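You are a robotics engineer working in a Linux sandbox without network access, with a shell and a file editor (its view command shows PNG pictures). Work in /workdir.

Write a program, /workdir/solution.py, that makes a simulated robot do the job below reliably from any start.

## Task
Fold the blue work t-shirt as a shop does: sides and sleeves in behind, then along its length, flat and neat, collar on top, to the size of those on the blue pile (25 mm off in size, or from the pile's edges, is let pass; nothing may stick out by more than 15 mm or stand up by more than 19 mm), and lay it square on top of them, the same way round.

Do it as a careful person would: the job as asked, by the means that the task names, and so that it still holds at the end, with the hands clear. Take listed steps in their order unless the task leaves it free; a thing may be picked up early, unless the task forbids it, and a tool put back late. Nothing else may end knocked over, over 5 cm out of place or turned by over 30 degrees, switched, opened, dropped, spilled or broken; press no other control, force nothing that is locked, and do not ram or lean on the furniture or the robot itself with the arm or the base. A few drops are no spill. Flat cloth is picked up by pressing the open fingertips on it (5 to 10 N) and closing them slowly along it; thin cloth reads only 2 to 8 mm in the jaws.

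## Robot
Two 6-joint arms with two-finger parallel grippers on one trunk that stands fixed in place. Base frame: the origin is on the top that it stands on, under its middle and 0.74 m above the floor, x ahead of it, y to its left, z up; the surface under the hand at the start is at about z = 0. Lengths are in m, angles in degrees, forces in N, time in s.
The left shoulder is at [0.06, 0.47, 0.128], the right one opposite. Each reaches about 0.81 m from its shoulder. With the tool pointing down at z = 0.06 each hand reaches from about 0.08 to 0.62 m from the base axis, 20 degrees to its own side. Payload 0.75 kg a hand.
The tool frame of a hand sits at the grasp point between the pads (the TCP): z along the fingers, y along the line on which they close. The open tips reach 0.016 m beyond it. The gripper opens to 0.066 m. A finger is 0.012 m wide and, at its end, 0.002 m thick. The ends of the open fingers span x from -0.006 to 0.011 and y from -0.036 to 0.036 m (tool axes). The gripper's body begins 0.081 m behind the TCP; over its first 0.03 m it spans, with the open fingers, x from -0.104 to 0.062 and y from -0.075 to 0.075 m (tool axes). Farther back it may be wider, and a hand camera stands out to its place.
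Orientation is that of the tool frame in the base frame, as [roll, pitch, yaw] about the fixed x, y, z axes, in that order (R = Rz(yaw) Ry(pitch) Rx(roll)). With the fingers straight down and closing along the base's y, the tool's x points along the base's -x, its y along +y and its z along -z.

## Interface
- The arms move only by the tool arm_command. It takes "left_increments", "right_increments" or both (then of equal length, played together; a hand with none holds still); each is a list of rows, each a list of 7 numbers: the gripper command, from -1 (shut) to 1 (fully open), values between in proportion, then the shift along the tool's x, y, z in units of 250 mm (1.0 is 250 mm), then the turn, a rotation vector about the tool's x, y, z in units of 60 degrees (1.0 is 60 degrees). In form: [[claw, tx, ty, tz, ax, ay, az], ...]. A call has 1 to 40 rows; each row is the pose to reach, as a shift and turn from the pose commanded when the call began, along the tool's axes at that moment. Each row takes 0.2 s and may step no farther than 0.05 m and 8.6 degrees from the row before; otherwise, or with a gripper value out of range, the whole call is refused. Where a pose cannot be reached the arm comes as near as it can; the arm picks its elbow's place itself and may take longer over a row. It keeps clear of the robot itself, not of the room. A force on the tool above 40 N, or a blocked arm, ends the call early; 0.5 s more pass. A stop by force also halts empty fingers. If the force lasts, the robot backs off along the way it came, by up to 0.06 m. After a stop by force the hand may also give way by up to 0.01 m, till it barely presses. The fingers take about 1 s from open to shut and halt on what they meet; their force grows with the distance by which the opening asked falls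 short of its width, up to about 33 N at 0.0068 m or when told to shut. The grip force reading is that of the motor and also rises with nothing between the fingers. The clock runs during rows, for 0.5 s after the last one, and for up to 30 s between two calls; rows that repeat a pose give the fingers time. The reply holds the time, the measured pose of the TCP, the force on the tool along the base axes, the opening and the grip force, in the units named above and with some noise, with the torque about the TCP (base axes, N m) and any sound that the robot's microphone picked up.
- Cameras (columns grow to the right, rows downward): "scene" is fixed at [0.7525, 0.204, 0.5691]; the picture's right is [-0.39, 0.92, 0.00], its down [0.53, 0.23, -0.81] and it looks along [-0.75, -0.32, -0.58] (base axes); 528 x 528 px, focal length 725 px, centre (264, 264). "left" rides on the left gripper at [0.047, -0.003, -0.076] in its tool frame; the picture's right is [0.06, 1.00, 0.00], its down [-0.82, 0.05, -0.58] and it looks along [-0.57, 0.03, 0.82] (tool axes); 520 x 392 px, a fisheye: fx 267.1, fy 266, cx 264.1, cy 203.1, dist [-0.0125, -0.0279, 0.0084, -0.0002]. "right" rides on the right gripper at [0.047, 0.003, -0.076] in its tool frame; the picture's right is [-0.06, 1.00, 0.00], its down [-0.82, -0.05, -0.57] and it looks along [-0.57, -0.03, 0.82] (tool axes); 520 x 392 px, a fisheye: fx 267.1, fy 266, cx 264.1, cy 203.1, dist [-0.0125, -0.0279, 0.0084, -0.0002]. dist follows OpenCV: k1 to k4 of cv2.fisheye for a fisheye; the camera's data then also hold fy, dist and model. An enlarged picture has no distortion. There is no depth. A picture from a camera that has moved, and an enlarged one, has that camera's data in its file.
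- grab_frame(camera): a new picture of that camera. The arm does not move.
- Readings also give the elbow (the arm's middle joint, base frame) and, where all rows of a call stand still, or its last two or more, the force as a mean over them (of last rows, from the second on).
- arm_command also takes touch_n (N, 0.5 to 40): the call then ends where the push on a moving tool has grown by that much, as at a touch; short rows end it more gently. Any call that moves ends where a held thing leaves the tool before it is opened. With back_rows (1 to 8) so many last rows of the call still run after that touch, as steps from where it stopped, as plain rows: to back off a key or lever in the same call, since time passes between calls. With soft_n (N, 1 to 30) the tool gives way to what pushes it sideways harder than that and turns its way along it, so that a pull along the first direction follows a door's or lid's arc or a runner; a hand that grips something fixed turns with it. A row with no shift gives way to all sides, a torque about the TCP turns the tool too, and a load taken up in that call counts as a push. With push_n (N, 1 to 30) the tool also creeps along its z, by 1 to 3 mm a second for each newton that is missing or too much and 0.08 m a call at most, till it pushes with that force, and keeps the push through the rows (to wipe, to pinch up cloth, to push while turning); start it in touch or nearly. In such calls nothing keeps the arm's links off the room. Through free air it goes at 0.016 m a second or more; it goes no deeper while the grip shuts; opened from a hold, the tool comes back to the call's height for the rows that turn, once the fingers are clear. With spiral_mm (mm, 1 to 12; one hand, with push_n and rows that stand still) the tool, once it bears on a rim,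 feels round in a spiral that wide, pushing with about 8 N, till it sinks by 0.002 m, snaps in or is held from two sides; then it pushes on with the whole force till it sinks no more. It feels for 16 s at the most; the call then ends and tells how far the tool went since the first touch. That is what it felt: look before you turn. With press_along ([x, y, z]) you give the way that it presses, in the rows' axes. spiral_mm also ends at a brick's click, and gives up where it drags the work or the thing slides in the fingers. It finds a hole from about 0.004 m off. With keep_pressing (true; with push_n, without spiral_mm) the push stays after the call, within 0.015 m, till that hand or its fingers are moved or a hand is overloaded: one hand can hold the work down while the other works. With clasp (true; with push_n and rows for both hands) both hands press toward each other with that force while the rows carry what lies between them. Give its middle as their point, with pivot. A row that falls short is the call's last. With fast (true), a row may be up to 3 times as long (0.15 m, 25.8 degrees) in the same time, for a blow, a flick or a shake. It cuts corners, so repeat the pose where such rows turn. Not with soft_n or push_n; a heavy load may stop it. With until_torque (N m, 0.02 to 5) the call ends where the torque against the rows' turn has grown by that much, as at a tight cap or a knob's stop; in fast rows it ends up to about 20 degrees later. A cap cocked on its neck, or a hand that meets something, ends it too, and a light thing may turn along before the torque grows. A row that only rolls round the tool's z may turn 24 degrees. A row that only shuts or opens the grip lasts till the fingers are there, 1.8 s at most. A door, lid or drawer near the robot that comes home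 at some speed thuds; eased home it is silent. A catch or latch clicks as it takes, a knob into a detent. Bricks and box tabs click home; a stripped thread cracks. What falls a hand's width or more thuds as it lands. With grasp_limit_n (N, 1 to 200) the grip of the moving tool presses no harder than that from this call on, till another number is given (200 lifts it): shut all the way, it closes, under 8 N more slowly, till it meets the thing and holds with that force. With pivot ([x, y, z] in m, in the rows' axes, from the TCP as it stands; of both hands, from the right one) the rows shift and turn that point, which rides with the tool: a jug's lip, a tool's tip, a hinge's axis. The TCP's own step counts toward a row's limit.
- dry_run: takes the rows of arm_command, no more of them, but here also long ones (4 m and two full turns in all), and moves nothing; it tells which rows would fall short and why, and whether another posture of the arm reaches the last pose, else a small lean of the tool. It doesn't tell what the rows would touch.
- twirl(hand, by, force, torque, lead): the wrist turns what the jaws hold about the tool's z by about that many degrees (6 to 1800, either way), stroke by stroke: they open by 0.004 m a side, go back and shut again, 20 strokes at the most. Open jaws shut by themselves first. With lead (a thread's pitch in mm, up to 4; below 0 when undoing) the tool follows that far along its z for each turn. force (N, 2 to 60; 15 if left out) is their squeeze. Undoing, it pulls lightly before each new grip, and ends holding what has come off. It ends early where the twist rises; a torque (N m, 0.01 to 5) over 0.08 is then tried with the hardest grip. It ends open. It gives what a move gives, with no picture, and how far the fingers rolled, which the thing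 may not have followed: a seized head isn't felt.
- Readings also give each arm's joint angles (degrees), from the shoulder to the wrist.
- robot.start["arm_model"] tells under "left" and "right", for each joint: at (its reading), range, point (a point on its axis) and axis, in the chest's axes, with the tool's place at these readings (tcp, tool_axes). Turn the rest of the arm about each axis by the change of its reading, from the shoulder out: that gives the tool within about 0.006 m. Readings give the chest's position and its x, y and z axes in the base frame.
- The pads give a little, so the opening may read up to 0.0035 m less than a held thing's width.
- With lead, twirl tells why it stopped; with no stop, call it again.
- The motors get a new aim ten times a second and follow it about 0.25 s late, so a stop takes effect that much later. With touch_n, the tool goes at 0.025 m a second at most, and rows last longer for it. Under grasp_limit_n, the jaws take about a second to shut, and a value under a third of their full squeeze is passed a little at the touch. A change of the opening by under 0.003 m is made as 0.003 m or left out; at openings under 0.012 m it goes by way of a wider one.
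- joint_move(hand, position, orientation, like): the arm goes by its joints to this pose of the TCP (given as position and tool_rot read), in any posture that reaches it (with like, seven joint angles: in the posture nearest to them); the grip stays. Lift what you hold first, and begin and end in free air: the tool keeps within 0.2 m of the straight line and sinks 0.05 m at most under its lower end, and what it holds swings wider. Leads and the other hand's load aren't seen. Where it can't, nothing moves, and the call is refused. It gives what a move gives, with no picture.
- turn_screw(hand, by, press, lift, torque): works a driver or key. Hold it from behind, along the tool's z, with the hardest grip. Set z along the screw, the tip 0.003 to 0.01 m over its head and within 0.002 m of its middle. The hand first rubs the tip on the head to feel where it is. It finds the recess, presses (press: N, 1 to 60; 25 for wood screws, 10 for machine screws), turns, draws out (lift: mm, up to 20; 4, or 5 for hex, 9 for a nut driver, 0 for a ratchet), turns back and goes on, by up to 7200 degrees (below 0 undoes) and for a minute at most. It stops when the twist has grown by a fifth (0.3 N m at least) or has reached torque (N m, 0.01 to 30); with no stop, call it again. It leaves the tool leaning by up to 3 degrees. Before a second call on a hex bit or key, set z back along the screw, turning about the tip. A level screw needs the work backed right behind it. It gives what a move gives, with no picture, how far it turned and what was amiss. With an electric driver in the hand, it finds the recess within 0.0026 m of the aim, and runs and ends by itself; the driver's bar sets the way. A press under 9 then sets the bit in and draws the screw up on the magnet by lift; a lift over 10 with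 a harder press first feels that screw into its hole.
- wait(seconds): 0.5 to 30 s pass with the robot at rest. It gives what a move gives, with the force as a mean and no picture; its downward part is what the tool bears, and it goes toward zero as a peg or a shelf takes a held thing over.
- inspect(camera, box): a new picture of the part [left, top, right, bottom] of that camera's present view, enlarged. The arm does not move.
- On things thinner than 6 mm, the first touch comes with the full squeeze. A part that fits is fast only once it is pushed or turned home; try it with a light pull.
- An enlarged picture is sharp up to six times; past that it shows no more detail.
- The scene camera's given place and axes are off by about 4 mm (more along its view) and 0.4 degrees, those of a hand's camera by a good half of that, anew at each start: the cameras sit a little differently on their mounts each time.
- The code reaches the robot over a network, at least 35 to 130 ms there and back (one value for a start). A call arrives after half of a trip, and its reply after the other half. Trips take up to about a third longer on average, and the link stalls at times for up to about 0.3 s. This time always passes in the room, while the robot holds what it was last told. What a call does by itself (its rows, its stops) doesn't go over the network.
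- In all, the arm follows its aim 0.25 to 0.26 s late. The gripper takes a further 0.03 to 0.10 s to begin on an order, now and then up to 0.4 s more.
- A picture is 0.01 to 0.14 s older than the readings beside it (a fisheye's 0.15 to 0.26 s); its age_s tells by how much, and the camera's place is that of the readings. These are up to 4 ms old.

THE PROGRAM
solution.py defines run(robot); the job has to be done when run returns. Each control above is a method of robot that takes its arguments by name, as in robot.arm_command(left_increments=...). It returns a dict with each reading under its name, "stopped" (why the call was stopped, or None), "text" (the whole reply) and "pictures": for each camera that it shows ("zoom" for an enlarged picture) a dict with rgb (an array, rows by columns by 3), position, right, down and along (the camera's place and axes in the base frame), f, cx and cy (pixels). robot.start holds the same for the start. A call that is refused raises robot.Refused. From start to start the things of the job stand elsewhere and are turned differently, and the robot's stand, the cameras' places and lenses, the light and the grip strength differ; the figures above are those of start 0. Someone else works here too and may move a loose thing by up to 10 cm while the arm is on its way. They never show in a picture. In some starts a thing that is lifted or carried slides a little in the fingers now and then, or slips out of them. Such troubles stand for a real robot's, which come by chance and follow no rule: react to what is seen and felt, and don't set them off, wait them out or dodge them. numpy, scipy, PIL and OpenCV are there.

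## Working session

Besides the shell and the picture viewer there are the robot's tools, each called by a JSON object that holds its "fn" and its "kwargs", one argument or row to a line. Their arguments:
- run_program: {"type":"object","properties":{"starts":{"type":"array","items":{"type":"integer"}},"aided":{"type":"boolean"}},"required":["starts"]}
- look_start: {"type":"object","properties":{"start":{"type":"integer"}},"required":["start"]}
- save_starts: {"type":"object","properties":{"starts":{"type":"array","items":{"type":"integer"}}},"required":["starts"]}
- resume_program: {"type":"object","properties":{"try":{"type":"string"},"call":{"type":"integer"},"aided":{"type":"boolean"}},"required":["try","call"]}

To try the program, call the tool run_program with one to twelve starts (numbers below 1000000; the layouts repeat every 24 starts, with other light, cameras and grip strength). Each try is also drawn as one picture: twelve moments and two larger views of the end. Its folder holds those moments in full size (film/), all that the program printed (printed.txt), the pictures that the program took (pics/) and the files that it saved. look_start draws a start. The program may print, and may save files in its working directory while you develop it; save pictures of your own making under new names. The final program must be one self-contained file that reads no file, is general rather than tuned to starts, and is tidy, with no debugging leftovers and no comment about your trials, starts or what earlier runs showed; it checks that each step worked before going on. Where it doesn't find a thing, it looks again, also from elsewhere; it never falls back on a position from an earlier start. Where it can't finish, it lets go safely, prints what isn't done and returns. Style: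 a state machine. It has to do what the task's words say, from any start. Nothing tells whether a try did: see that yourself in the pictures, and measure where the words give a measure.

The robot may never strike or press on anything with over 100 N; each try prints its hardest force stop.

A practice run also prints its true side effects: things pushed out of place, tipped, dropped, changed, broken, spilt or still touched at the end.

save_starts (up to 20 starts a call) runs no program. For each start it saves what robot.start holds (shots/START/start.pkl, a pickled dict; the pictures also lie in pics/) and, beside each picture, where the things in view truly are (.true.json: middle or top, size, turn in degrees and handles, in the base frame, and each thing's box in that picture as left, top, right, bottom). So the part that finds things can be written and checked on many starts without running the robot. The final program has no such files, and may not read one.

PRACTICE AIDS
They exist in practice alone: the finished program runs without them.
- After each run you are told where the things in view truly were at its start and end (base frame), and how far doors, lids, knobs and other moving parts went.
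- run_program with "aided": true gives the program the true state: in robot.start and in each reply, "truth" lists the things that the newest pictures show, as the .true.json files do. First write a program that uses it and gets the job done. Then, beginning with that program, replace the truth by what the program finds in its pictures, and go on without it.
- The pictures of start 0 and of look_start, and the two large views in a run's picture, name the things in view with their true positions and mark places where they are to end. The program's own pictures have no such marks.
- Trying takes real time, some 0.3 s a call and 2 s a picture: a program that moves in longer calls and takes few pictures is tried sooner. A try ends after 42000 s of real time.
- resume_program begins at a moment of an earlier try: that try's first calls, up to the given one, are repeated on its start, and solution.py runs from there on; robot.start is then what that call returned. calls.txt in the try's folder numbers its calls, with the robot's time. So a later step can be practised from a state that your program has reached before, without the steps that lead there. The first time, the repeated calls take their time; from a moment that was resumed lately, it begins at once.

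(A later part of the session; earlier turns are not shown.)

{"fn": "run_program", "kwargs": {
  "starts": [828,830,832,838,839,841,842,844,845,847,849,851],
  "aided": true
}}

```text
start 828: the program ran to its end; ended at 314 s after 192 calls; force stops 0; side effects: none; picture: runs/056_start828/film.png
truly, at the start (base frame, m): blue work t-shirt middle [0.326, 0.031, 0.021], its own corners (two of the hem, then the upper outer ends) [[0.489, 0.267, 0.012], [0.465, 0.104, 0.002], [0.309, -0.157, 0.008], [0.324, 0.105, 0.035]], the middle of its top edge [0.344, -0.169, 0.002], 23% lying open
truly, at the end (base frame, m): blue work t-shirt middle [0.399, 0.542, 0.05], its own corners (two of the hem, then the upper outer ends) [[0.259, 0.498, 0.046], [0.258, 0.577, 0.045], [0.302, 0.552, 0.049], [0.307, 0.545, 0.059]], the middle of its top edge [0.219, 0.552, 0.041], 29% lying open; folded blue work t-shirt middle [0.392, 0.537, 0.029], turned 90.0 degrees; folded blue work t-shirt middle [0.374, 0.537, 0.009], turned 89.0 degrees
The shirt measures 370 x 294 mm; its edges lie up to 7 mm and its print 14 mm from the pile's.
Done.

start 830: the program ran to its end; ended at 324 s after 211 calls; force stops 0; side effects: none; picture: runs/056_start830/film.png
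truly, at the start (base frame, m): blue work t-shirt middle [0.347, -0.236, 0.021], its own corners (two of the hem, then the upper outer ends) [[0.593, -0.088, 0.012], [0.504, -0.227, 0.002], [0.254, -0.4, 0.008], [0.376, -0.167, 0.035]], the middle of its top edge [0.282, -0.426, 0.002], 23% lying open; folded blue work t-shirt middle [0.319, 0.23, 0.029], turned 85.0 degrees; folded blue work t-shirt middle [0.302, 0.233, 0.009], turned 82.0 degrees
truly, at the end (base frame, m): blue work t-shirt middle [0.356, 0.229, 0.05], its own corners (two of the hem, then the upper outer ends) [[0.235, 0.117, 0.044], [0.208, 0.248, 0.048], [0.256, 0.253, 0.053], [0.266, 0.199, 0.047]], the middle of its top edge [0.176, 0.212, 0.041], 29% lying open; folded blue work t-shirt middle [0.341, 0.237, 0.029], turned 99.0 degrees; folded blue work t-shirt middle [0.328, 0.229, 0.009], turned 97.0 degrees
The shirt measures 368 x 292 mm; its edges lie up to 10 mm and its print 11 mm from the pile's.
Done.

start 832: the program ran to its end; ended at 347 s after 227 calls; force stops 0; side effects: none; picture: runs/056_start832/film.png
truly, at the start (base frame, m): blue work t-shirt middle [0.35, -0.02, 0.021], its own corners (two of the hem, then the upper outer ends) [[0.584, 0.145, 0.012], [0.505, 0.001, 0.002], [0.269, -0.191, 0.008], [0.373, 0.051, 0.035]], the middle of its top edge [0.298, -0.214, 0.002], 23% lying open
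truly, at the end (base frame, m): blue work t-shirt middle [0.388, 0.511, 0.05], its own corners (two of the hem, then the upper outer ends) [[0.258, 0.437, 0.046], [0.24, 0.524, 0.045], [0.318, 0.482, 0.047], [0.304, 0.533, 0.052]], the middle of its top edge [0.208, 0.512, 0.041], 28% lying open; folded blue work t-shirt middle [0.375, 0.508, 0.029], turned 95.0 degrees; folded blue work t-shirt middle [0.361, 0.501, 0.009], turned 95.0 degrees
The shirt measures 370 x 293 mm; its edges lie up to 4 mm and its print 18 mm from the pile's.
Done.

start 838: the program ran to its end; ended at 334 s after 209 calls; force stops 0; side effects: none; picture: runs/056_start838/film.png
truly, at the start (base frame, m): blue work t-shirt middle [0.408, -0.001, 0.021], its own corners (two of the hem, then the upper outer ends) [[0.596, 0.216, 0.012], [0.554, 0.057, 0.002], [0.372, -0.186, 0.008], [0.414, 0.073, 0.035]], the middle of its top edge [0.406, -0.202, 0.002], 23% lying open; worktop oil bottle middle [0.545, -0.825, 0.052], turned 90.0 degrees
truly, at the end (base frame, m): blue work t-shirt middle [0.371, 0.541, 0.051], its own corners (two of the hem, then the upper outer ends) [[0.234, 0.459, 0.048], [0.232, 0.548, 0.046], [0.302, 0.493, 0.044], [0.284, 0.55, 0.061]], the middle of its top edge [0.193, 0.527, 0.041], 28% lying open; folded blue work t-shirt middle [0.363, 0.54, 0.029], turned 95.0 degrees; folded blue work t-shirt middle [0.347, 0.534, 0.009], turned 95.0 degrees
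The shirt measures 376 x 294 mm; its edges lie up to 3 mm and its print 11 mm from the pile's.
Done.

start 839: the program ran to its end; ended at 304 s after 188 calls; force stops 0; side effects: none; picture: runs/056_start839/film.png
truly, at the start (base frame, m): blue work t-shirt middle [0.361, -0.145, 0.021], its own corners (two of the hem, then the upper outer ends) [[0.605, 0.006, 0.012], [0.517, -0.133, 0.002], [0.27, -0.31, 0.008], [0.389, -0.076, 0.035]], the middle of its top edge [0.298, -0.335, 0.002], 23% lying open; folded blue work t-shirt middle [0.329, 0.21, 0.029], turned 81.0 degrees; folded blue work t-shirt middle [0.313, 0.21, 0.009], turned 79.0 degrees
truly, at the end (base frame, m): blue work t-shirt middle [0.363, 0.219, 0.051], its own corners (two of the hem, then the upper outer ends) [[0.231, 0.154, 0.05], [0.218, 0.226, 0.045], [0.289, 0.213, 0.048], [0.265, 0.18, 0.059]], the middle of its top edge [0.191, 0.181, 0.041], 28% lying open; folded blue work t-shirt middle [0.35, 0.229, 0.029], turned 98.0 degrees; folded blue work t-shirt middle [0.336, 0.219, 0.009], turned 96.0 degrees
The shirt measures 376 x 285 mm; its edges lie up to 6 mm and its print 8 mm from the pile's.
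Done.

start 841: the program ran to its end; ended at 348 s after 224 calls; force stops 0; side effects: none; picture: runs/056_start841/film.png
truly, at the start (base frame, m): blue work t-shirt middle [0.394, -0.159, 0.021], its own corners (two of the hem, then the upper outer ends) [[0.595, 0.046, 0.012], [0.543, -0.11, 0.002], [0.345, -0.341, 0.008], [0.405, -0.085, 0.035]], the middle of its top edge [0.379, -0.359, 0.002], 23% lying open; folded blue work t-shirt middle [0.37, 0.449, 0.029], turned 89.0 degrees; folded blue work t-shirt middle [0.353, 0.447, 0.009], turned 86.0 degrees
truly, at the end (base frame, m): blue work t-shirt middle [0.389, 0.457, 0.051], its own corners (two of the hem, then the upper outer ends) [[0.237, 0.405, 0.046], [0.224, 0.531, 0.045], [0.314, 0.463, 0.049], [0.311, 0.427, 0.058]], the middle of its top edge [0.216, 0.451, 0.041], 27% lying open; folded blue work t-shirt middle [0.368, 0.452, 0.029], turned 89.0 degrees; folded blue work t-shirt middle [0.354, 0.447, 0.009], turned 90.0 degrees
The shirt measures 372 x 288 mm; its edges lie up to 8 mm and its print 6 mm from the pile's.
Done.

start 842: the program ran to its end; ended at 309 s after 193 calls; force stops 0; side effects: none; picture: runs/056_start842/film.png
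truly, at the start (base frame, m): blue work t-shirt middle [0.35, -0.206, 0.021], its own corners (two of the hem, then the upper outer ends) [[0.51, 0.032, 0.012], [0.488, -0.131, 0.002], [0.335, -0.394, 0.008], [0.347, -0.131, 0.035]], the middle of its top edge [0.371, -0.405, 0.002], 23% lying open; folded blue work t-shirt middle [0.347, 0.247, 0.029], turned 102.0 degrees; folded blue work t-shirt middle [0.334, 0.234, 0.009], turned 100.0 degrees
truly, at the end (base frame, m): blue work t-shirt middle [0.363, 0.25, 0.051], its own corners (two of the hem, then the upper outer ends) [[0.215, 0.163, 0.044], [0.211, 0.271, 0.049], [0.275, 0.3, 0.057], [0.275, 0.231, 0.052]], the middle of its top edge [0.191, 0.245, 0.041], 28% lying open; folded blue work t-shirt middle [0.348, 0.252, 0.029], turned 93.0 degrees; folded blue work t-shirt middle [0.335, 0.252, 0.009], turned 92.0 degrees
The shirt measures 362 x 298 mm; its edges lie up to 14 mm and its print 4 mm from the pile's.
Done.

start 844: the program ran to its end; ended at 334 s after 206 calls; force stops 0; side effects: none; picture: runs/056_start844/film.png
truly, at the start (base frame, m): blue work t-shirt middle [0.377, 0.007, 0.021], its own corners (two of the hem, then the upper outer ends) [[0.539, 0.243, 0.012], [0.516, 0.081, 0.002], [0.361, -0.181, 0.008], [0.374, 0.081, 0.035]], the middle of its top edge [0.396, -0.193, 0.002], 23% lying open
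truly, at the end (base frame, m): blue work t-shirt middle [0.387, 0.565, 0.049], its own corners (two of the hem, then the upper outer ends) [[0.25, 0.49, 0.046], [0.251, 0.621, 0.045], [0.268, 0.608, 0.048], [0.289, 0.551, 0.049]], the middle of its top edge [0.206, 0.555, 0.041], 29% lying open; folded blue work t-shirt middle [0.375, 0.563, 0.029], turned 88.0 degrees; folded blue work t-shirt middle [0.36, 0.562, 0.009], turned 89.0 degrees
The shirt measures 380 x 318 mm; its edges lie up to 16 mm and its print 10 mm from the pile's.
Done.

start 845: the program ran to its end; ended at 336 s after 209 calls; force stops 0; side effects: none; picture: runs/056_start845/film.png
truly, at the start (base frame, m): blue work t-shirt middle [0.324, -0.014, 0.021], its own corners (two of the hem, then the upper outer ends) [[0.427, 0.254, 0.012], [0.442, 0.091, 0.002], [0.353, -0.2, 0.008], [0.305, 0.058, 0.035]], the middle of its top edge [0.39, -0.203, 0.002], 23% lying open
truly, at the end (base frame, m): blue work t-shirt middle [0.378, 0.605, 0.05], its own corners (two of the hem, then the upper outer ends) [[0.257, 0.534, 0.045], [0.256, 0.615, 0.047], [0.271, 0.6, 0.052], [0.278, 0.621, 0.062]], the middle of its top edge [0.194, 0.601, 0.041], 30% lying open; folded blue work t-shirt middle [0.366, 0.603, 0.029], turned 92.0 degrees; folded blue work t-shirt middle [0.352, 0.597, 0.009], turned 92.0 degrees
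The shirt measures 378 x 309 mm; its edges lie up to 8 mm and its print 22 mm from the pile's.
Done.

start 847: the program ran to its end; ended at 401 s after 251 calls; force stops 0; side effects: none; picture: runs/056_start847/film.png
truly, at the start (base frame, m): blue work t-shirt middle [0.324, -0.201, 0.021], its own corners (two of the hem, then the upper outer ends) [[0.496, 0.028, 0.012], [0.466, -0.133, 0.002], [0.3, -0.389, 0.008], [0.325, -0.127, 0.035]], the middle of its top edge [0.335, -0.402, 0.002], 23% lying open; folded blue work t-shirt middle [0.292, 0.234, 0.029], turned 81.0 degrees; folded blue work t-shirt middle [0.276, 0.234, 0.009], turned 79.0 degrees
truly, at the end (base frame, m): blue work t-shirt middle [0.327, 0.248, 0.05], its own corners (two of the hem, then the upper outer ends) [[0.195, 0.162, 0.045], [0.178, 0.261, 0.046], [0.212, 0.258, 0.049], [0.269, 0.227, 0.049]], the middle of its top edge [0.154, 0.216, 0.041], 29% lying open; folded blue work t-shirt middle [0.316, 0.241, 0.029], turned 99.0 degrees; folded blue work t-shirt middle [0.303, 0.236, 0.009], turned 97.0 degrees
The shirt measures 369 x 301 mm; its edges lie up to 16 mm and its print 6 mm from the pile's.
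Done.

start 849: the program ran to its end; ended at 360 s after 226 calls; force stops 0; side effects: none; picture: runs/056_start849/film.png
truly, at the start (base frame, m): blue work t-shirt middle [0.347, 0.067, 0.021], its own corners (two of the hem, then the upper outer ends) [[0.515, 0.299, 0.012], [0.487, 0.137, 0.002], [0.326, -0.121, 0.008], [0.346, 0.141, 0.035]], the middle of its top edge [0.361, -0.133, 0.002], 23% lying open
truly, at the end (base frame, m): blue work t-shirt middle [0.388, 0.542, 0.051], its own corners (two of the hem, then the upper outer ends) [[0.244, 0.463, 0.044], [0.253, 0.54, 0.048], [0.294, 0.551, 0.056], [0.31, 0.513, 0.048]], the middle of its top edge [0.205, 0.533, 0.041], 27% lying open; folded blue work t-shirt middle [0.366, 0.539, 0.029], turned 92.0 degrees; folded blue work t-shirt middle [0.351, 0.529, 0.009], turned 93.0 degrees
The shirt measures 378 x 288 mm; its edges lie up to 6 mm and its print 11 mm from the pile's.
Done.

start 851: the program ran to its end; ended at 361 s after 218 calls; force stops 0; side effects: none; picture: runs/056_start851/film.png
truly, at the start (base frame, m): blue work t-shirt middle [0.317, -0.177, 0.021], its own corners (two of the hem, then the upper outer ends) [[0.507, 0.038, 0.012], [0.463, -0.121, 0.002], [0.277, -0.361, 0.008], [0.323, -0.103, 0.035]], the middle of its top edge [0.311, -0.378, 0.002], 23% lying open; folded blue work t-shirt middle [0.368, 0.313, 0.029], turned 71.0 degrees; folded blue work t-shirt middle [0.354, 0.304, 0.009], turned 69.0 degrees
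truly, at the end (base frame, m): blue work t-shirt middle [0.393, 0.326, 0.05], its own corners (two of the hem, then the upper outer ends) [[0.236, 0.252, 0.044], [0.257, 0.382, 0.047], [0.313, 0.36, 0.05], [0.298, 0.34, 0.055]], the middle of its top edge [0.22, 0.35, 0.041], 28% lying open; folded blue work t-shirt middle [0.381, 0.324, 0.029], turned 84.0 degrees; folded blue work t-shirt middle [0.362, 0.336, 0.009], turned 80.0 degrees
The shirt measures 374 x 305 mm; its edges lie up to 13 mm and its print 7 mm from the pile's.
Done.
```

```bash
cd /workdir && cat dev/find.py
```

```text
from core import *


# ----------------------------------------------------------------- finding

class Failed(Exception):
    """A step did not work."""


class Outline:
    """A closed outline, counter-clockwise and with evenly spaced points."""

    SPACING = 0.002

    def __init__(self, grid, mask):
        self.grid, self.mask = grid, mask
        contour = max(cv2.findContours(mask.astype(np.uint8), cv2.RETR_EXTERNAL, cv2.CHAIN_APPROX_NONE)[0], key=len)
        points = gaussian_filter1d(grid.to_world(contour[:, 0]), 1.5, axis=0, mode="wrap")
        if cv2.contourArea(points.astype(np.float32), True) < 0:
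            points = points[::-1]
        run = np.r_[0, np.cumsum(np.linalg.norm(np.diff(points, axis=0), axis=1))]
        self.points = np.column_stack([np.interp(np.arange(0, run[-1], self.SPACING), run, part) for part in points.T])
        self.cells = grid.xy[mask]

    def turning(self, reach):
        """By how many degrees the outline turns at each point; corners are above zero, notches below."""
        steps = int(reach / self.SPACING)
        before = self.points - np.roll(self.points, steps, 0)
        return wrap(heading(np.roll(before, -steps, 0).T) - heading(before.T))

    def corners(self, least, reach=0.024):
        turning = self.turning(reach)
        peaks = turning == maximum_filter1d(turning, int(reach / self.SPACING) * 2 + 1, mode="wrap")
        return np.flatnonzero(peaks & (turning > least))

    def cloth_round(self, point, radius):
        return self.cells[np.linalg.norm(self.cells - point, axis=1) < radius]

    def inward(self, point, radius=0.04):
        return unit(self.cloth_round(point, radius).mean(0) - point)

    def bay(self):
        """The index of the deepest point of the largest hollow, and those of the ends of its mouth."""
        pixels = np.rint(self.points * 1e4).astype(np.int32)
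        hull = np.sort(cv2.convexHull(pixels, returnPoints=False).ravel())
        best = 0, 0, 0, 0
        for first, last in zip(hull, np.r_[hull[1:], hull[0] + len(pixels)]):
            span = np.arange(first, last + 1) % len(pixels)
            inward = direction(heading(self.points[span[-1]] - self.points[first]) + 90)
            depth = (self.points[span] - self.points[first]) @ inward
            best = max(best, (depth.max(), span[depth.argmax()], first, span[-1]))
        return best[1:]


def patches(mask, least_cells):
    """The connected parts of a mask without their holes, the largest first."""
    contours = cv2.findContours(mask.astype(np.uint8), cv2.RETR_EXTERNAL, cv2.CHAIN_APPROX_NONE)[0]
    return [cv2.drawContours(np.zeros(mask.shape, np.uint8), [contour], -1, 1, -1) > 0
            for contour in sorted(contours, key=cv2.contourArea, reverse=True)
            if cv2.contourArea(contour) >= least_cells]


class Box:
    """A rectangle on the table; its heading runs along its length, from the collar to the fold."""

    def __init__(self, centre, heading, length, width):
        self.centre, self.heading, self.length, self.width = np.array(centre, float), heading, length, width

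    def axes(self):
        return rot_z(self.heading)[:2, :2]

    def point(self, along, left):
        return self.centre + self.axes() @ [along, left]

    def own(self, xy):
        return (xy - self.centre) @ self.axes()

    def gap(self, xy):
        """How far points lie outside; below zero they are inside."""
        return (np.abs(self.own(xy)) - [self.length / 2, self.width / 2]).max(-1)

    def corners(self):
        return np.array([self.point(i * self.length / 2, j * self.width / 2) for i in (-1, 1) for j in (-1, 1)])

    def moved(self, centre, heading):
        return Box(centre, heading, self.length, self.width)


def reach_of_cloth(chart, mask, starts, way, span):
    """How far the cloth goes from each start in one direction; nan where its edge is not seen."""
    steps = np.arange(0, span, 0.001)
    rays = starts[:, None] + steps[:, None] * way
    first = chart.grid.sample(mask, rays).argmin(1)
    beyond = starts + (steps[first] + 0.004)[:, None] * way
    return np.where((first > 0) & chart.grid.sample(chart.seen, beyond), steps[first] - 0.0005, np.nan)


def edge_offsets(chart, mask, box, side, slack=0.035):
    """Along one side of a box, given as its outward normal: the places, and the cloth's edge from the centre."""
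    normal, tangent = np.array(side), np.array([-side[1], side[0]])
    half = np.array([box.length, box.width]) / 2
    places = np.linspace(-0.75, 0.92 if side[1] else 0.75, 41 + 20 * abs(side[1])) * abs(half @ tangent)
    places = np.sort(places * (tangent[0] or 1))
    depth = abs(half @ normal) - slack
    starts = box.centre + (places[:, None] * tangent + depth * normal) @ box.axes().T
    offsets = depth + reach_of_cloth(chart, mask, starts, box.axes() @ normal, 2 * slack)
    return places[~np.isnan(offsets)], offsets[~np.isnan(offsets)]


FOLD, COLLAR, LEFT_SIDE, RIGHT_SIDE = (1, 0), (-1, 0), (0, 1), (0, -1)


def fit_box(chart, mask, box, resize):
    """Settles a box on the edges of a folded shirt that are in view; None if they are too few."""
    for slack in (0.04, 0.025, 0.02):
        edges = {side: edge_offsets(chart, mask, box, side, slack) for side in (FOLD, LEFT_SIDE, RIGHT_SIDE)}
        edges = {side: edge for side, edge in edges.items() if len(edge[0]) >= (14 if resize or side == FOLD else 4)}
        if FOLD not in edges or len(edges) < (3 if resize else 2):
            return None
        slopes = [np.median((offsets[len(places) // 2:][:len(places) // 2] - offsets[:len(places) // 2])
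                            / (places[len(places) // 2:][:len(places) // 2] - places[:len(places) // 2]))
                  for places, offsets in edges.values()]
        slope = np.average(slopes, weights=[np.ptp(places) ** 2 for places, _ in edges.values()])
        far = {side: np.median(offsets - slope * places) for side, (places, offsets) in edges.items()}
        length, width = box.length, box.width
        if resize:
            collar = edge_offsets(chart, mask, box, COLLAR, 0.05)[1]
            if len(collar) < 14:
                return None
            length, width = far[FOLD] + np.percentile(collar, 92), far[LEFT_SIDE] + far[RIGHT_SIDE]
        left = np.mean([side[1] * (far[side] - width / 2) for side in far if side != FOLD])
        box = Box(box.point(far[FOLD] - length / 2, left), box.heading - np.degrees(slope), length, width)
    return box


def filled(mask):
    return np.any([np.zeros_like(mask)] + patches(mask, 500), axis=0)


def discover_pile(chart):
    """The pile is the broadest patch of cloth; of its two ends the collar's is the uneven one."""
    mask = filled(chart.cloth())
    depth = cv2.distanceTransform(mask.astype(np.uint8), cv2.DIST_L2, 5)
    if depth.max() * chart.grid.cell < 0.1:
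        return None
    spine = patches(depth > 0.8 * depth.max(), 1)[0]
    corners = cv2.boxPoints(cv2.minAreaRect(chart.grid.xy[spine].astype(np.float32)))
    across, along = sorted((corners[1] - corners[0], corners[2] - corners[1]), key=norm)
    rim = 1.6 * depth.max() * chart.grid.cell
    box = Box(corners.mean(0), heading(along), norm(along) + rim, norm(across) + rim)
    ends = [edge_offsets(chart, mask, box, side, 0.05) for side in (FOLD, COLLAR)]
    if min(len(places) for places, _ in ends) < 14:
        return None
    uneven = [np.std(offsets - np.polyval(np.polyfit(places, offsets, 1), places)) for places, offsets in ends]
    return fit_box(chart, mask, box.moved(box.centre, wrap(box.heading + 180 * (uneven[0] > uneven[1]))), True)


def track_box(chart, box, cover=None, shift=0.12, turn=24):
    """Finds a known folded shirt again near where it is expected, by the half with the fold."""
    mask = filled(chart.cloth())
    worth = np.where(mask, 1.0, np.where(chart.seen, -1.0, 0.0))
    if cover is not None:
        worth[cover.gap(chart.grid.xy) < 0.008] = 0
    ring = [(1, j) for j in np.linspace(-0.85, 0.85, 13)] + [(i, j) for i in np.linspace(0.2, 0.9, 5) for j in (-1, 1)]
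    half = np.array([box.length, box.width]) / 2
    steps = np.arange(-shift, shift + 0.001, 0.008)
    shifts = np.stack(np.meshgrid(steps, steps), -1).reshape(-1, 1, 2)
    best = -np.inf, None
    for change in np.arange(-turn, turn + 1, 3):
        trial = box.moved(box.centre, box.heading + change)
        inner, outer = (chart.grid.sample(worth, box.centre + shifts + (ring * (half + rim)) @ trial.axes().T).mean(1)
                        for rim in (-0.014, 0.014))
        score = 2 * inner - outer - 0.5 * np.linalg.norm(shifts[:, 0], axis=1) - 0.001 * abs(change)
        if score.max() > best[0]:
            best = score.max(), trial.moved(box.centre + shifts[score.argmax(), 0], trial.heading)
    return fit_box(chart, mask, best[1], False) if best[0] > 1.5 else None


def place_of_print(views, pile, z):
    """Where the print of the uppermost shirt lies, in the pile's axes."""
    face = Chart(views, z)
    printed = face.seen & (face.share < 0.5) & (pile.gap(face.grid.xy) < -0.04)
    return pile.own(face.grid.xy[printed].mean(0)) if printed.sum() > 500 else None


class Packet:
    """The measures of the folded shirt against the pile, along it and across it."""

    RIM = np.array([0.0105, 0.004])  # by this the pile's collars and rounded edges reach beyond its fitted box

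    def __init__(self, cells, pile, print_shift):
        own, half = pile.own(cells), np.array([pile.length, pile.width]) / 2 + self.RIM
        low, high = own.min(0), own.max(0)
        shoulders = own[own[:, 0] < low[0] + 0.11, 1]
        self.pile = pile
        self.size = np.sort(cv2.minAreaRect(1000 * own.astype(np.float32))[1])[::-1] / 1000
        self.off_size = np.abs(self.size - 2 * half).max()
        self.off_edges = np.abs([low + half, high - half]).max()
        self.off_print = np.abs(print_shift).max()
        agreed = np.median([print_shift[0] + 0.004, low[0] + high[0], 0])  # what both the print and the outline show
        self.shift = np.array([agreed, (shoulders.min() + shoulders.max()) / 2])


def find_packet(views, pile, print_place):
    """The folded shirt on the pile; the first view is from over the fold.

    Cloth that lies farther beyond the print than the fold can belongs to the pile, which was then drawn along.
    """
    chart, place = Chart(views, ON_SHIRT), place_of_print(views, pile, ON_SHIRT + 0.014)
    cloth = [patch for patch in patches(chart.cloth(), 5000) if chart.grid.sample(patch, pile.centre)]
    if not cloth or place is None or chart.seen[grow(cloth[0], 4) & ~cloth[0]].mean() < 0.6:
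        return None
    end, shift = Chart(views[:1], ON_SHIRT), place - print_place
    beyond = edge_offsets(end, filled(end.cloth()), pile, FOLD, 0.07)[1] - pile.length / 2
    drawn = np.median(beyond) if len(beyond) >= 14 and np.median(beyond) > max(shift[0] + 0.026, 0.02) else 0.0
    return Packet(chart.grid.xy[cloth[0]], pile.moved(pile.point(drawn, 0), pile.heading), shift - [drawn, 0])


def right_end_of_table(chart):
    """Going right from the middle, the y at which the light table top ends."""
    x, y = chart.grid.xy[:, 0, 0], chart.grid.xy[0, :, 1]
    ended = (chart.dark | ~chart.seen)[(x > 0.25) & (x < 0.55)].mean(0) > 0.6
    return y[ended & (y < -0.3)].max(initial=y[0])


def largest_cloth(chart, beside=None):
    """The outline of the largest patch of cloth, leaving out what lies within a box."""
    mask = chart.cloth() if beside is None else chart.cloth() & (beside.gap(chart.grid.xy) > 0.014)
    found = patches(grow(shrink(mask, 3), 3), 5000)
    return Outline(chart.grid, found[0]) if found else None


def ends_of_heap(heap):
    """The shoulder and the hem corner of one side of a shirt that was dropped in a curved heap.

    The shoulder is the tip of the narrow end. From there round the inside of the curve, the hem
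    corner is the first corner of the broad end.
    """
    deepest, *mouth = heap.bay()
    narrow = min(mouth, key=lambda end: len(heap.cloth_round(heap.points[end], 0.16)))
    way = 1 if narrow == mouth[0] else -1
    count, corners = len(heap.points), heap.corners(42)
    corners = corners[heap.turning(0.05)[corners] > 42]
    if not len(corners):
        return None
    shoulder = min(corners, key=lambda corner: norm(heap.points[corner] - heap.points[narrow]))
    hem = min(corners, key=lambda corner: way * (corner - deepest) % count)
    return (heap.points[shoulder], heap.points[hem]) if shoulder != hem else None


def nearest_corner(outline, point):
    """The corner nearest to a point; a blunt one counts only close by, and where there is no sharp one."""
    for least, within in ((40, 0.07), (14, 0.025)):
        corners = outline.points[outline.corners(least)]
        distances = np.linalg.norm(corners - point, axis=1)
        if (distances < within).any():
            return corners[distances.argmin()]
    return None


def unlike_pile(views, pile, grid):
    """From 0 to 1, how much darker and duller than the pile's bare left part its top looks; prints don't count."""
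    along, left = pile.own(grid.xy).transpose(2, 0, 1)
    bare = (np.abs(along + 0.05) < 0.06) & (np.abs(left - 0.06) < 0.032)
    total, count = np.zeros((2, *bare.shape), np.float32)
    for view in views:
        rgb, valid = view.from_above(grid, PILE_HEIGHT)
        rgb, valid = cv2.GaussianBlur(rgb.astype(np.float32), (0, 0), 1.2), shrink(valid, 2)
        if (valid & bare).sum() > 500:
            hue = (rgb[..., 1] - rgb[..., 0]) / np.maximum(rgb[..., 2] - rgb[..., 0], 5)
            redder, darker, duller = (np.median(part[valid & bare]) - part
                                      for part in (hue, np.log(rgb.sum(-1) + 1), blueness(rgb)))
            plain = valid & (pile.gap(grid.xy) < -0.02) & ~grow((darker < -0.2) & (duller > 0.09), 3)
            total += plain * (redder / 0.04 + np.maximum(darker, 0) / 0.35 + duller / 0.1)
            count += plain
    return np.clip(total / (count + 1e-6) - 0.3, 0, 1)


def corner_on_pile(views, pile, expected):
    """The tip of a wedge of cloth that lies on the pile from the right."""
    grid = Grid(*zip(pile.centre - 0.2, pile.centre + 0.2), 0.002)
    cloth = unlike_pile(views, pile, grid)
    offsets = Grid((-0.04, 0.041), (-0.04, 0.041), grid.cell).xy.transpose(2, 0, 1)
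    near, scores = np.hypot(*offsets) < 0.04, []
    for way in (-120, -95, -70):
        wedge = near & (np.abs(wrap(heading(offsets) - pile.heading - way)) < 45)
        scores.append(cv2.filter2D(cloth, -1, wedge / wedge.sum() - (near ^ wedge) / (near ^ wedge).sum()))
    score = np.max(scores, 0) - (((grid.xy - expected) / [0.3, 0.17]) ** 2).sum(-1)
    return grid.xy[np.unravel_index(score.argmax(), score.shape)] + [0.005, -0.013] if score.max() > 0.45 else None


class FlatShirt:
    """A shirt that lies face up across the table, hem to the left, with its far half spread."""

    def __init__(self, outline):
        self.outline, points = outline, outline.points
        self.corner = int((points @ direction(58)).argmax())
        hem = self.walk(self.corner, 0.02, 0.2)
        self.outward = unit(hem[0] - hem[-1])
        self.down = direction(heading(self.outward) + 90)
        self.hem_bow = np.ptp(hem @ self.down)
        side = np.roll(np.arange(len(points)), -self.corner - 1)[::-1]
        from_hem = (points[self.corner] - points) @ self.down
        outward = (points - points[self.corner]) @ self.outward
        self.pleat = outward[(from_hem > 0.02) & (from_hem < 0.33)].max()  # it draws the corner in from the side
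        peaks = side[((from_hem == maximum_filter1d(from_hem, 31, mode="wrap")) & (outline.turning(0.02) > 20)
                      & (from_hem > from_hem[outward > -0.3].max() - 0.025))[side]]
        self.neck = int(peaks[0]) if len(peaks) else None

    def walk(self, start, first, last):
        """The outline's points between two distances from one of them, counter-clockwise."""
        steps = np.arange(round(first / Outline.SPACING), round(last / Outline.SPACING) + 1)
        return self.outline.points[(start + steps) % len(self.outline.points)]

    def is_spread(self):
        return (self.neck is not None and self.hem_bow < 0.025 and abs(heading(self.down) - 90) < 30
                and 0.88 < norm(np.subtract(*self.outline.points[[self.neck, self.corner]])) / NECK_TO_CORNER < 1.06)

    def fold_line(self, width):
        """Where the far side's fold meets the shoulder and the hem."""
        shoulder = self.walk(self.neck, 0, 1.1 * (width / 2 - NECK_WIDTH / 2) + 0.004)[-1]
        return shoulder, self.walk(self.corner, 0, HEM_WIDTH / 2 - width / 2 + 0.006)[-1]


def find_strip(chart, pile):
    """A shirt with its sides folded in and its hem on the pile, as a box that starts at the collar."""
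    outline = largest_cloth(chart)
    if outline is None:
        return None
    top = outline.points[:, 1].min()
    levels = np.arange(top + 0.07, pile.corners()[:, 1].min() - 0.025, 0.005)
    middle = np.column_stack([np.full(len(levels), np.median(outline.cells[:, 0])), levels])
    far, near = (reach_of_cloth(chart, outline.mask, middle, [way, 0], 0.25) for way in (1, -1))
    seen = ~np.isnan(far + near)
    if seen.sum() < 35:
        return None
    line = np.polyfit(levels[seen], (middle[:, 0] + (far - near) / 2)[seen], 1)
    down, origin = unit([line[0], 1]), np.array([np.polyval(line, top), top])
    along = (outline.points - origin) @ down
    if abs(heading(down) - 90) > 10 or np.ptp(np.percentile((far + near)[seen], (10, 90))) > 0.06:
        return None
    return Box(origin + down * (along.min() + pile.length / 2), heading(down), pile.length,
               float(np.median((far + near)[seen][-15:]) * down[1]))
```

```bash
cd /workdir && python dev/pz2.py 056; for d in runs/056_*; do echo $d; grep REL $d/log.txt | tail -1; done; cat dev/fin.py
```

```text
828 L12
   44 L (0.39,0.70)>(0.35,0.38) t1>0 z/F 10/2 3/0 3/-0 9/-0 10/-2 9/-2 10/1   (16,-1,3) > (17,-8,2)
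   57 L (0.37,0.40)>(0.36,0.27) t22>22 z/F 8/3 7/2 7/2 6/2   (17,-8,2) > (16,-6,1)
  169 R (0.36,-0.08)>(0.36,0.15) t22>49 z/F 8/3 2/2 3/1 3/0 8/4   (17,-6,1) > (18,-1,1)
  180 L (0.39,0.11)>(0.38,0.39) t22>22 z/F 8/3 2/4 2/3 3/0 4/-4 4/-3   (18,-1,1) > (18,0,1)
830 L14
   32 L (0.11,0.17)>(0.18,0.17) t22>22 z/F 8/3 6/3 4/2   (17,-3,3) > (15,7,3)
   62 L (0.39,0.39)>(0.38,0.26) t22>22 z/F 9/4 6/4 5/2 4/2   (15,7,3) > (14,1,2)
  200 R (0.45,-0.08)>(0.39,0.10) t21>41 z/F 6/2 4/0 3/0 2/2 4/4   (14,1,2) > (13,8,2)
832 L16
   44 L (0.35,0.67)>(0.40,0.35) t0>1 z/F 8/4 2/-2 5/-0 7/1 8/1 8/1 8/2   (14,15,3) > (15,-7,1)
   59 L (0.43,0.38)>(0.40,0.27) t22>21 z/F 8/3 6/3 3/0 3/3   (15,-7,1) > (15,-6,1)
  194 R (0.41,-0.07)>(0.41,0.09) t21>49 z/F 9/3 5/2 4/1 3/4   (16,-6,1) > (14,4,1)
  205 R (0.40,0.05)>(0.40,0.17) t25>49 z/F 7/3 3/2 1/4 4/2   (14,4,1) > (14,4,1)
  215 L (0.40,0.13)>(0.37,0.36) t22>23 z/F 8/3 2/3 3/0 3/-2 6/-2 7/-3   (14,4,1) > (14,7,0)
838 L22
   42 L (0.33,0.71)>(0.34,0.38) t1>1 z/F 10/2 3/-1 3/-2 5/-2 8/-1 8/-1 8/-1 9/3   (17,4,3) > (17,-7,2)
   56 L (0.37,0.41)>(0.37,0.27) t22>22 z/F 8/4 6/3 5/2 5/2   (17,-7,2) > (18,-8,2)
  182 R (0.37,-0.08)>(0.38,0.14) t21>49 z/F 10/3 4/1 4/1 3/2 2/2 7/6   (19,-9,2) > (17,3,1)
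  194 L (0.38,0.09)>(0.36,0.39) t22>22 z/F 8/2 2/3 2/0 2/-4 5/-3 6/-2 7/-3   (17,3,1) > (16,6,0)
839 L23
   32 L (0.11,0.18)>(0.18,0.18) t22>22 z/F 9/3 6/2 8/-0   (16,0,2) > (16,-3,3)
   60 L (0.38,0.37)>(0.34,0.26) t22>21 z/F 7/4 6/2 1/2 2/-3   (16,-3,3) > (16,0,2)
  172 R (0.45,-0.08)>(0.41,0.08) t21>39 z/F 4/1 4/0 2/0 12/4   (16,0,2) > (14,10,2)
  181 R (0.39,0.02)>(0.37,0.08) t21>27 z/F 8/4 4/1 4/2   (14,10,2) > (14,10,2)
841 L1
   53 L (0.36,0.62)>(0.34,0.30) t0>1 z/F 9/3 3/-2 6/-2 7/1 7/1 7/1 7/2   (17,2,3) > (16,-4,1)
   66 L (0.43,0.32)>(0.43,0.27) t22>22 z/F 8/4 3/2 3/1   (16,-4,1) > (16,-11,2)
  202 R (0.37,-0.08)>(0.38,0.15) t22>49 z/F 10/3 4/1 3/2 2/3 5/2   (16,-11,2) > (14,-1,0)
  213 L (0.38,0.10)>(0.35,0.30) t22>22 z/F 9/4 -2/-2 2/-2 8/-2 13/2   (14,-1,0) > (14,5,-1)
842 L2
   55 L (0.39,0.43)>(0.41,0.26) t0>1 z/F 9/3 6/1 7/3 6/1 6/1   (13,13,2) > (14,-11,1)
  184 R (0.37,-0.07)>(0.37,0.11) t21>34 z/F 9/4 3/2 2/0 2/1 2/2   (15,-11,1) > (13,0,1)
844 L4
   44 L (0.39,0.74)>(0.38,0.42) t0>1 z/F 8/2 0/-1 5/-2 7/-1 7/-1 8/-0 8/-1   (14,12,3) > (13,-7,1)
   57 L (0.37,0.44)>(0.37,0.28) t0>1 z/F 8/4 5/1 6/5 7/5 7/8   (13,-7,1) > (13,-8,2)
  182 R (0.34,-0.07)>(0.35,0.16) t22>49 z/F 9/4 3/-1 2/2 2/0 10/4   (14,-8,2) > (17,-1,1)
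  193 L (0.39,0.11)>(0.35,0.42) t23>22 z/F 8/4 1/2 1/-4 7/-2 9/-2 11/-2 13/5   (17,-1,1) > (15,1,-1)
845 L5
   44 L (0.39,0.78)>(0.38,0.45) t0>1 z/F 9/4 2/0 3/-3 8/-0 8/0 9/-1 10/-1 9/-1   (15,14,3) > (14,-9,1)
   58 L (0.37,0.48)>(0.37,0.28) t0>0 z/F 8/3 7/3 7/4 8/5 9/7   (14,-9,1) > (14,-7,2)
  182 R (0.34,-0.07)>(0.35,0.16) t22>49 z/F 11/4 2/0 3/-0 1/1 3/2 10/3   (14,-7,2) > (17,4,1)
  194 L (0.39,0.11)>(0.36,0.45) t23>22 z/F 9/3 3/2 3/2 3/-2 8/-2 8/-2 11/-2   (17,4,1) > (14,6,0)
847 L7
   32 L (0.07,0.19)>(0.18,0.18) t22>22 z/F 8/5 7/4 5/2   (16,0,2) > (16,6,2)
   51 L (0.40,0.40)>(0.38,0.26) t22>21 z/F 9/3 7/3 5/2 5/2   (16,6,2) > (15,1,3)
  200 R (0.47,-0.07)>(0.39,0.11) t21>49 z/F 8/4 4/1 2/1 8/6 11/8   (15,1,3) > (13,6,2)
  212 L (0.38,0.45)>(0.37,0.37) t0>0 z/F 8/4 6/1 6/4   (13,6,2) > (13,8,3)
  222 R (0.42,0.04)>(0.38,0.11) t25>48 z/F 7/2 6/4 7/5   (13,8,3) > (14,3,2)
  231 L (0.37,0.45)>(0.36,0.38) t0>1 z/F 10/4 5/4 6/1   (14,3,2) > (14,2,2)
  242 R (0.41,0.05)>(0.40,0.11) t27>49 z/F 9/3 7/3 7/6   (14,2,2) > (13,5,2)
849 L9
   44 L (0.35,0.71)>(0.37,0.39) t1>0 z/F 9/3 3/-2 6/-0 5/-2 6/-3 8/-2 11/2   (15,6,2) > (17,-5,0)
   57 L (0.40,0.41)>(0.40,0.28) t22>22 z/F 9/4 9/4 10/9 11/13 12/18   (17,-5,0) > (17,-1,0)
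  192 R (0.38,-0.06)>(0.38,0.10) t22>39 z/F 9/4 3/0 5/0 3/0 10/4   (17,-1,0) > (17,5,0)
  204 R (0.38,0.06)>(0.37,0.19) t23>49 z/F 6/3 6/3 4/2 3/6   (17,5,0) > (17,4,0)
  214 L (0.40,0.15)>(0.36,0.39) t23>22 z/F 6/3 -2/1 -1/-2 5/-2 9/-1 12/7   (17,4,0) > (15,10,-1)
851 L11
   42 L (0.32,0.50)>(0.27,0.26) t0>0 z/F 9/3 5/-0 6/3 6/11 5/3 5/4   (14,9,2) > (19,2,4)
  182 R (0.39,-0.07)>(0.32,0.17) t21>41 z/F 10/3 4/2 1/-1 4/1 2/2 10/4   (19,2,4) > (19,-8,2)
  198 L (0.42,0.50)>(0.39,0.43) t0>1 z/F 9/4 4/0 5/-1   (19,-8,2) > (20,-11,4)
  209 L (0.41,0.09)>(0.37,0.17) t22>23 z/F 10/3 1/3 2/-2   (20,-11,4) > (19,-12,4)
runs/056_start828
   REL end slab [0.392, 0.537, 0.029] 90.0 low [0.374, 0.537, 0.009] 89.0 N (-173,15) M (7,5) own (-133,-39) (-134,39) (-90,15) (-85,8) quad (158,-134) (169,134) (-160,150) (-149,-142) top 0.07
runs/056_start830
   REL end slab [0.341, 0.237, 0.029] 99.0 low [0.328, 0.229, 0.009] 97.0 N (-166,1) M (13,-10) own (-123,-101) (-129,31) (-81,29) (-80,-25) quad (180,-135) (158,128) (-150,131) (-144,-156) top 0.071
runs/056_start832
   REL end slab [0.375, 0.508, 0.029] 95.0 low [0.361, 0.501, 0.009] 95.0 N (-166,18) M (13,1) own (-122,-60) (-133,27) (-59,-20) (-68,31) quad (174,-121) (170,129) (-151,151) (-140,-138) top 0.07
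runs/056_start838
   REL end slab [0.363, 0.54, 0.029] 95.0 low [0.347, 0.534, 0.009] 95.0 N (-170,1) M (8,0) own (-135,-69) (-129,19) (-64,-41) (-77,16) quad (167,-120) (166,129) (-159,150) (-151,-144) top 0.073
runs/056_start839
   REL end slab [0.35, 0.229, 0.029] 98.0 low [0.336, 0.219, 0.009] 96.0 N (-164,-25) M (11,-11) own (-128,-57) (-131,15) (-62,-7) (-90,-36) quad (178,-138) (160,124) (-163,122) (-130,-162) top 0.072
runs/056_start841
   REL end slab [0.368, 0.452, 0.029] 89.0 low [0.354, 0.447, 0.009] 90.0 N (-151,-3) M (20,5) own (-130,-49) (-145,76) (-54,10) (-56,-25) quad (178,-128) (165,141) (-143,149) (-125,-142) top 0.073
runs/056_start842
   REL end slab [0.348, 0.252, 0.029] 93.0 low [0.335, 0.252, 0.009] 92.0 N (-157,1) M (14,-2) own (-137,-81) (-135,26) (-70,51) (-73,-17) quad (167,-134) (167,132) (-142,148) (-131,-154) top 0.072
runs/056_start844
   REL end slab [0.375, 0.563, 0.029] 88.0 low [0.36, 0.562, 0.009] 89.0 N (-168,-13) M (11,2) own (-122,-77) (-125,53) (-108,41) (-85,-14) quad (179,-123) (172,135) (-165,144) (-130,-162) top 0.07
runs/056_start845
   REL end slab [0.366, 0.603, 0.029] 92.0 low [0.352, 0.597, 0.009] 92.0 N (-171,4) M (12,1) own (-111,-65) (-109,15) (-95,0) (-87,21) quad (173,-130) (166,133) (-152,149) (-142,-155) top 0.07
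runs/056_start847
   REL end slab [0.316, 0.241, 0.029] 99.0 low [0.303, 0.236, 0.009] 97.0 N (-163,0) M (11,5) own (-131,-59) (-133,41) (-100,33) (-48,-6) quad (170,-120) (174,127) (-153,155) (-139,-143) top 0.069
runs/056_start849
   REL end slab [0.366, 0.539, 0.029] 92.0 low [0.351, 0.529, 0.009] 93.0 N (-161,0) M (22,2) own (-124,-71) (-112,4) (-71,14) (-56,-24) quad (181,-118) (177,126) (-153,135) (-134,-144) top 0.07
runs/056_start851
   REL end slab [0.381, 0.324, 0.029] 84.0 low [0.362, 0.336, 0.009] 80.0 N (-162,9) M (11,3) own (-136,-86) (-129,44) (-71,28) (-84,7) quad (172,133) (-150,141) (-137,-142) (174,-130) top 0.073
"""python dev/fin.py runs: last square_up views as orthos"""
import sys; sys.path.insert(0,'/workdir/dev')
from data import *
r=[.14,.62,-.1,.34]; w=450; res=(r[3]-r[2])/w; ims=[];L=[]
for run in runs(sys.argv[1]):
    for tag in('checkfold','packet2','squareup2','squareup1','squareup0'):
        V,T=views(run,tag)
        if V: ims.append(cam.grid(np.clip(fuse(V,Grid(r[:2],r[2:4],res),.05)*1.3,0,255).astype(np.uint8),r[:2],r[2:4],res,[T[k] for k in T if k!='low'])); L.append(name(run)+' '+tag); break
sheet(ims,'/workdir/viz/s.png',4,w,L)
```

```bash
cd /workdir && python dev/fin.py 056; cat dev/wd.py; python dev/wd.py 056; grep -h "final" runs/056_start844/log.txt | cut -c1-600; grep -h " pile" runs/056_start844/log.txt | head -2 | cut -c1-400; cat dev/devtail.py
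```

```text
"""python dev/wd.py runs: strip and packet widths"""
import sys,re; sys.path.insert(0,'/workdir/dev')
from data import *
from multiprocessing import Pool
def groups(run):
    arms=arms_of(run); P=pics(run); mk=lambda ps:[View(arms[p['cam']],p,p['read']) for p in ps]
    if os.path.exists(run+'/log.txt'):
        f=lambda t:mk(pics(run,t))
        return f('turn'),f('squareup0')[:3],f('checkfold')[:3]
    G={}
    for p in P[20:]: G.setdefault(p['g'],[]).append(p)
    g=sorted(G); gaps={b:G[b][0]['n']-G[a][-1]['n'] for a,b in zip(g,g[1:])}; c=max(gaps,key=gaps.get); k=[b for b in gaps if b>c and gaps[b]>22]
    return mk(G[c-1]),mk(G[c]),mk(G[k[0]]) if k else []
def prof(V):
    if not V: return [np.nan]*5
    o=largest_cloth(Chart(V,.045)); (c,(a,b),ang)=cv2.minAreaRect((o.cells*1000).astype(np.float32)); ang=(ang+45)%90-45
    for _ in range(2):
        B=Box(np.array(c)/1000,ang,0,0); own=B.own(o.cells); hi=own[:,0].max(); xs=hi-np.arange(.03,.31,.01)
        e=np.array([[f(own[np.abs(own[:,0]-x)<.004,1]) for f in(np.min,np.max)] for x in xs]); ang+=np.degrees(np.polyfit(xs,e.mean(1),1)[0])
    w=(e[:,1]-e[:,0])*1e3
    return [w[:4].mean(),w[8:12].mean(),w[16:20].mean(),w[22:].max(),np.ptp(own[:,0])*1e3]
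def one(run):
    S,A,B=groups(run)
    if not A: return None
    o=largest_cloth(Chart(S,.008)); top=o.cells[:,1].min(); s=[np.ptp(o.cells[np.abs(o.cells[:,1]-top-d)<.004,0])*1e3 for d in(.07,.2,.36)]
    return name(run),np.r_[s,prof(A),prof(B)]
if __name__=='__main__':
  cv2.setNumThreads(1)
  print('        strip sh mid fold | laid fold . . shoulder len | final')
  for k in sys.argv[1].split(','):
    with Pool(8) as p: R=[r for r in p.map(one,runs(k)) if r]
    for n,v in R+[('mean',np.nanmean([r[1] for r in R],0)),('sd',np.nanstd([r[1] for r in R],0))]:
        print('%5s %3s'%(n,'L%d'%(int(n)%24) if n.isdigit() else ''),('%4.0f'*3+' |'+'%4.0f'*5+' |'+'%4.0f'*5)%tuple(v))
        strip sh mid fold | laid fold . . shoulder len | final
  828 L12  256 254 262 | 266 272 281 294 372 | 267 273 279 294 370
  830 L14  256 256 266 | 272 275 285 296 368 | 273 277 286 292 370
  832 L16  250 252 260 | 262 257 275 291 373 | 261 258 278 291 371
  838 L22  260 252 260 | 263 269 274 292 374 | 267 269 277 296 374
  839 L23  266 260 268 | 277 276 283 287 377 | 276 276 284 287 377
  841  L1  266 258 272 | 273 272 275 286 374 | 275 274 277 288 376
  842  L2  264 258 268 | 274 282 288 294 364 | 272 281 291 300 364
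  844  L4  258 252 260 | 270 278 299 315 385 | 268 277 298 319 382
  845  L5  266 262 264 | 270 279 290 310 381 | 274 279 290 307 384
  847  L7  260 256 254 | 262 270 280 289 372 | 260 272 283 297 374
  849  L9  268 258 258 | 261 266 271 287 379 | 261 266 271 288 380
  851 L11  258 252 260 | 271 275 291 310 377 | 270 275 289 305 375
 mean      261 256 263 | 268 273 283 296 375 | 269 273 283 297 375
   sd        5   3   5 |   5   6   8  10   5 |   5   6   7   9   5
## final {'pile': [0.369, 0.124], 'size': [0.38, 0.318], 'off_size': 0.023, 'off_edges': 0.016, 'off_print': 0.01, 'shift': [-0.003, -0.004]}
   truth final own [[0.251, 0.04, 0.046], [0.243, 0.17, 0.045], [0.261, 0.159, 0.048], [0.286, 0.104, 0.049]] N [0.203, 0.102, 0.041] open 0.3 top 0.07 corners [[0.553, 0.003, 0.062], [0.538, 0.261, 0.051], [0.202, 0.26, 0.054], [0.243, -0.049, 0.039]]
   REL final slab [0.372, 0.122, 0.029] 92.0 low [0.358, 0.13, 0.009] 90.0 N (-169,-14) M (10,1) own (-123,-77) (-127,52) (-109,40) (-86,-14) quad (176,-125) (170,133) (-165,143) (-134,-166) top 0.07
## pile {'centre': [0.382, 0.568], 'heading': 5.035, 'length': 0.359, 'width': 0.286} -0.568
import sys; sys.path.insert(0,'/workdir/dev')
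from rec import *
LIGHT=True
def zoom(r,p,size):
    c=r.start['pictures']['scene']; d=np.subtract(p,c['position']); k=c['f']/(d@c['along']); u,v=c['cx']+k*(d@c['right']),c['cy']+k*(d@c['down']); s=min(k*size,263)
    u,v=np.clip([u,v],s,527-s)
    try: r.inspect(camera='scene',box=[int(u-s),int(v-s),int(u+s),int(v+s)])
    except Exception as e: log('zoom',e)
def rel(r):
    if 'top' not in r.truth or 'shirt' not in r.truth: return
    t,s=r.truth['top'],r.truth['shirt']; B=Box(t['centre'][:2],t['yaw']-90,.372,.286); f=lambda p:'(%d,%d)'%tuple(B.own(np.array(p[:2]))*1e3)
    log('   REL',r.tag,'slab',t['centre'],t['yaw'],'low',r.truth.get('low',{}).get('centre'),r.truth.get('low',{}).get('yaw'),'N',f(s['neck']),'M',f(s['centre']),'own',*map(f,s['own_corners']),'quad',*map(f,s['corners']),'top',s['top_z'])
def note(job,tag,*a):
    hands=getattr(job,'hands',job); r=hands.robot; real='fake' not in os.getcwd()
    if tag=='hover': return
    r.tag=tag.replace('_','')+(str(job.retries) if tag in('square_up','packet') else '')
    if tag in('hang3',) and real and not LIGHT: zoom(r,(.15,.13,.2),.26)
    if tag in('final',) and real: zoom(r,(.36,.13,.06),.25)
    if tag in('ridge','regrip'): return
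    log('##',tag,*[{k:np.round(v,3).tolist() for k,v in x.items()} if isinstance(x,dict) else np.round(x,3) for x in a])
    if tag in('up','hang2','turn','hang3','laid','packet','final','rolls','end','fold_sides','take_fold','spread','pick_up') and real and not (LIGHT and tag in('up','hang2','turn','hang3','spread')):
        r.scene()
        if tag in('laid','packet','final','rolls','end'): rel(r)
    pickle.dump(({k:v for k,v in vars(job).items() if k in('shoulder','corner','heap','flat') and type(v).__name__=='ndarray'},{k:vars(v) for k,v in vars(job).items() if type(v).__name__=='Box'},job.hands.aim,job.hands.claw,{h:(a.offsets,a.mount) for h,a in job.arm.items()},job.scout.y_range),open(f's{r.n:03d}_{tag}.pk','wb'))
def run(robot):
    robot=Rec(robot); job=Job(robot); robot.hands=job.hands; exec(open('/workdir/dev/variants.py').read(),dict(globals(),job=job,n=START())); job.run()
```

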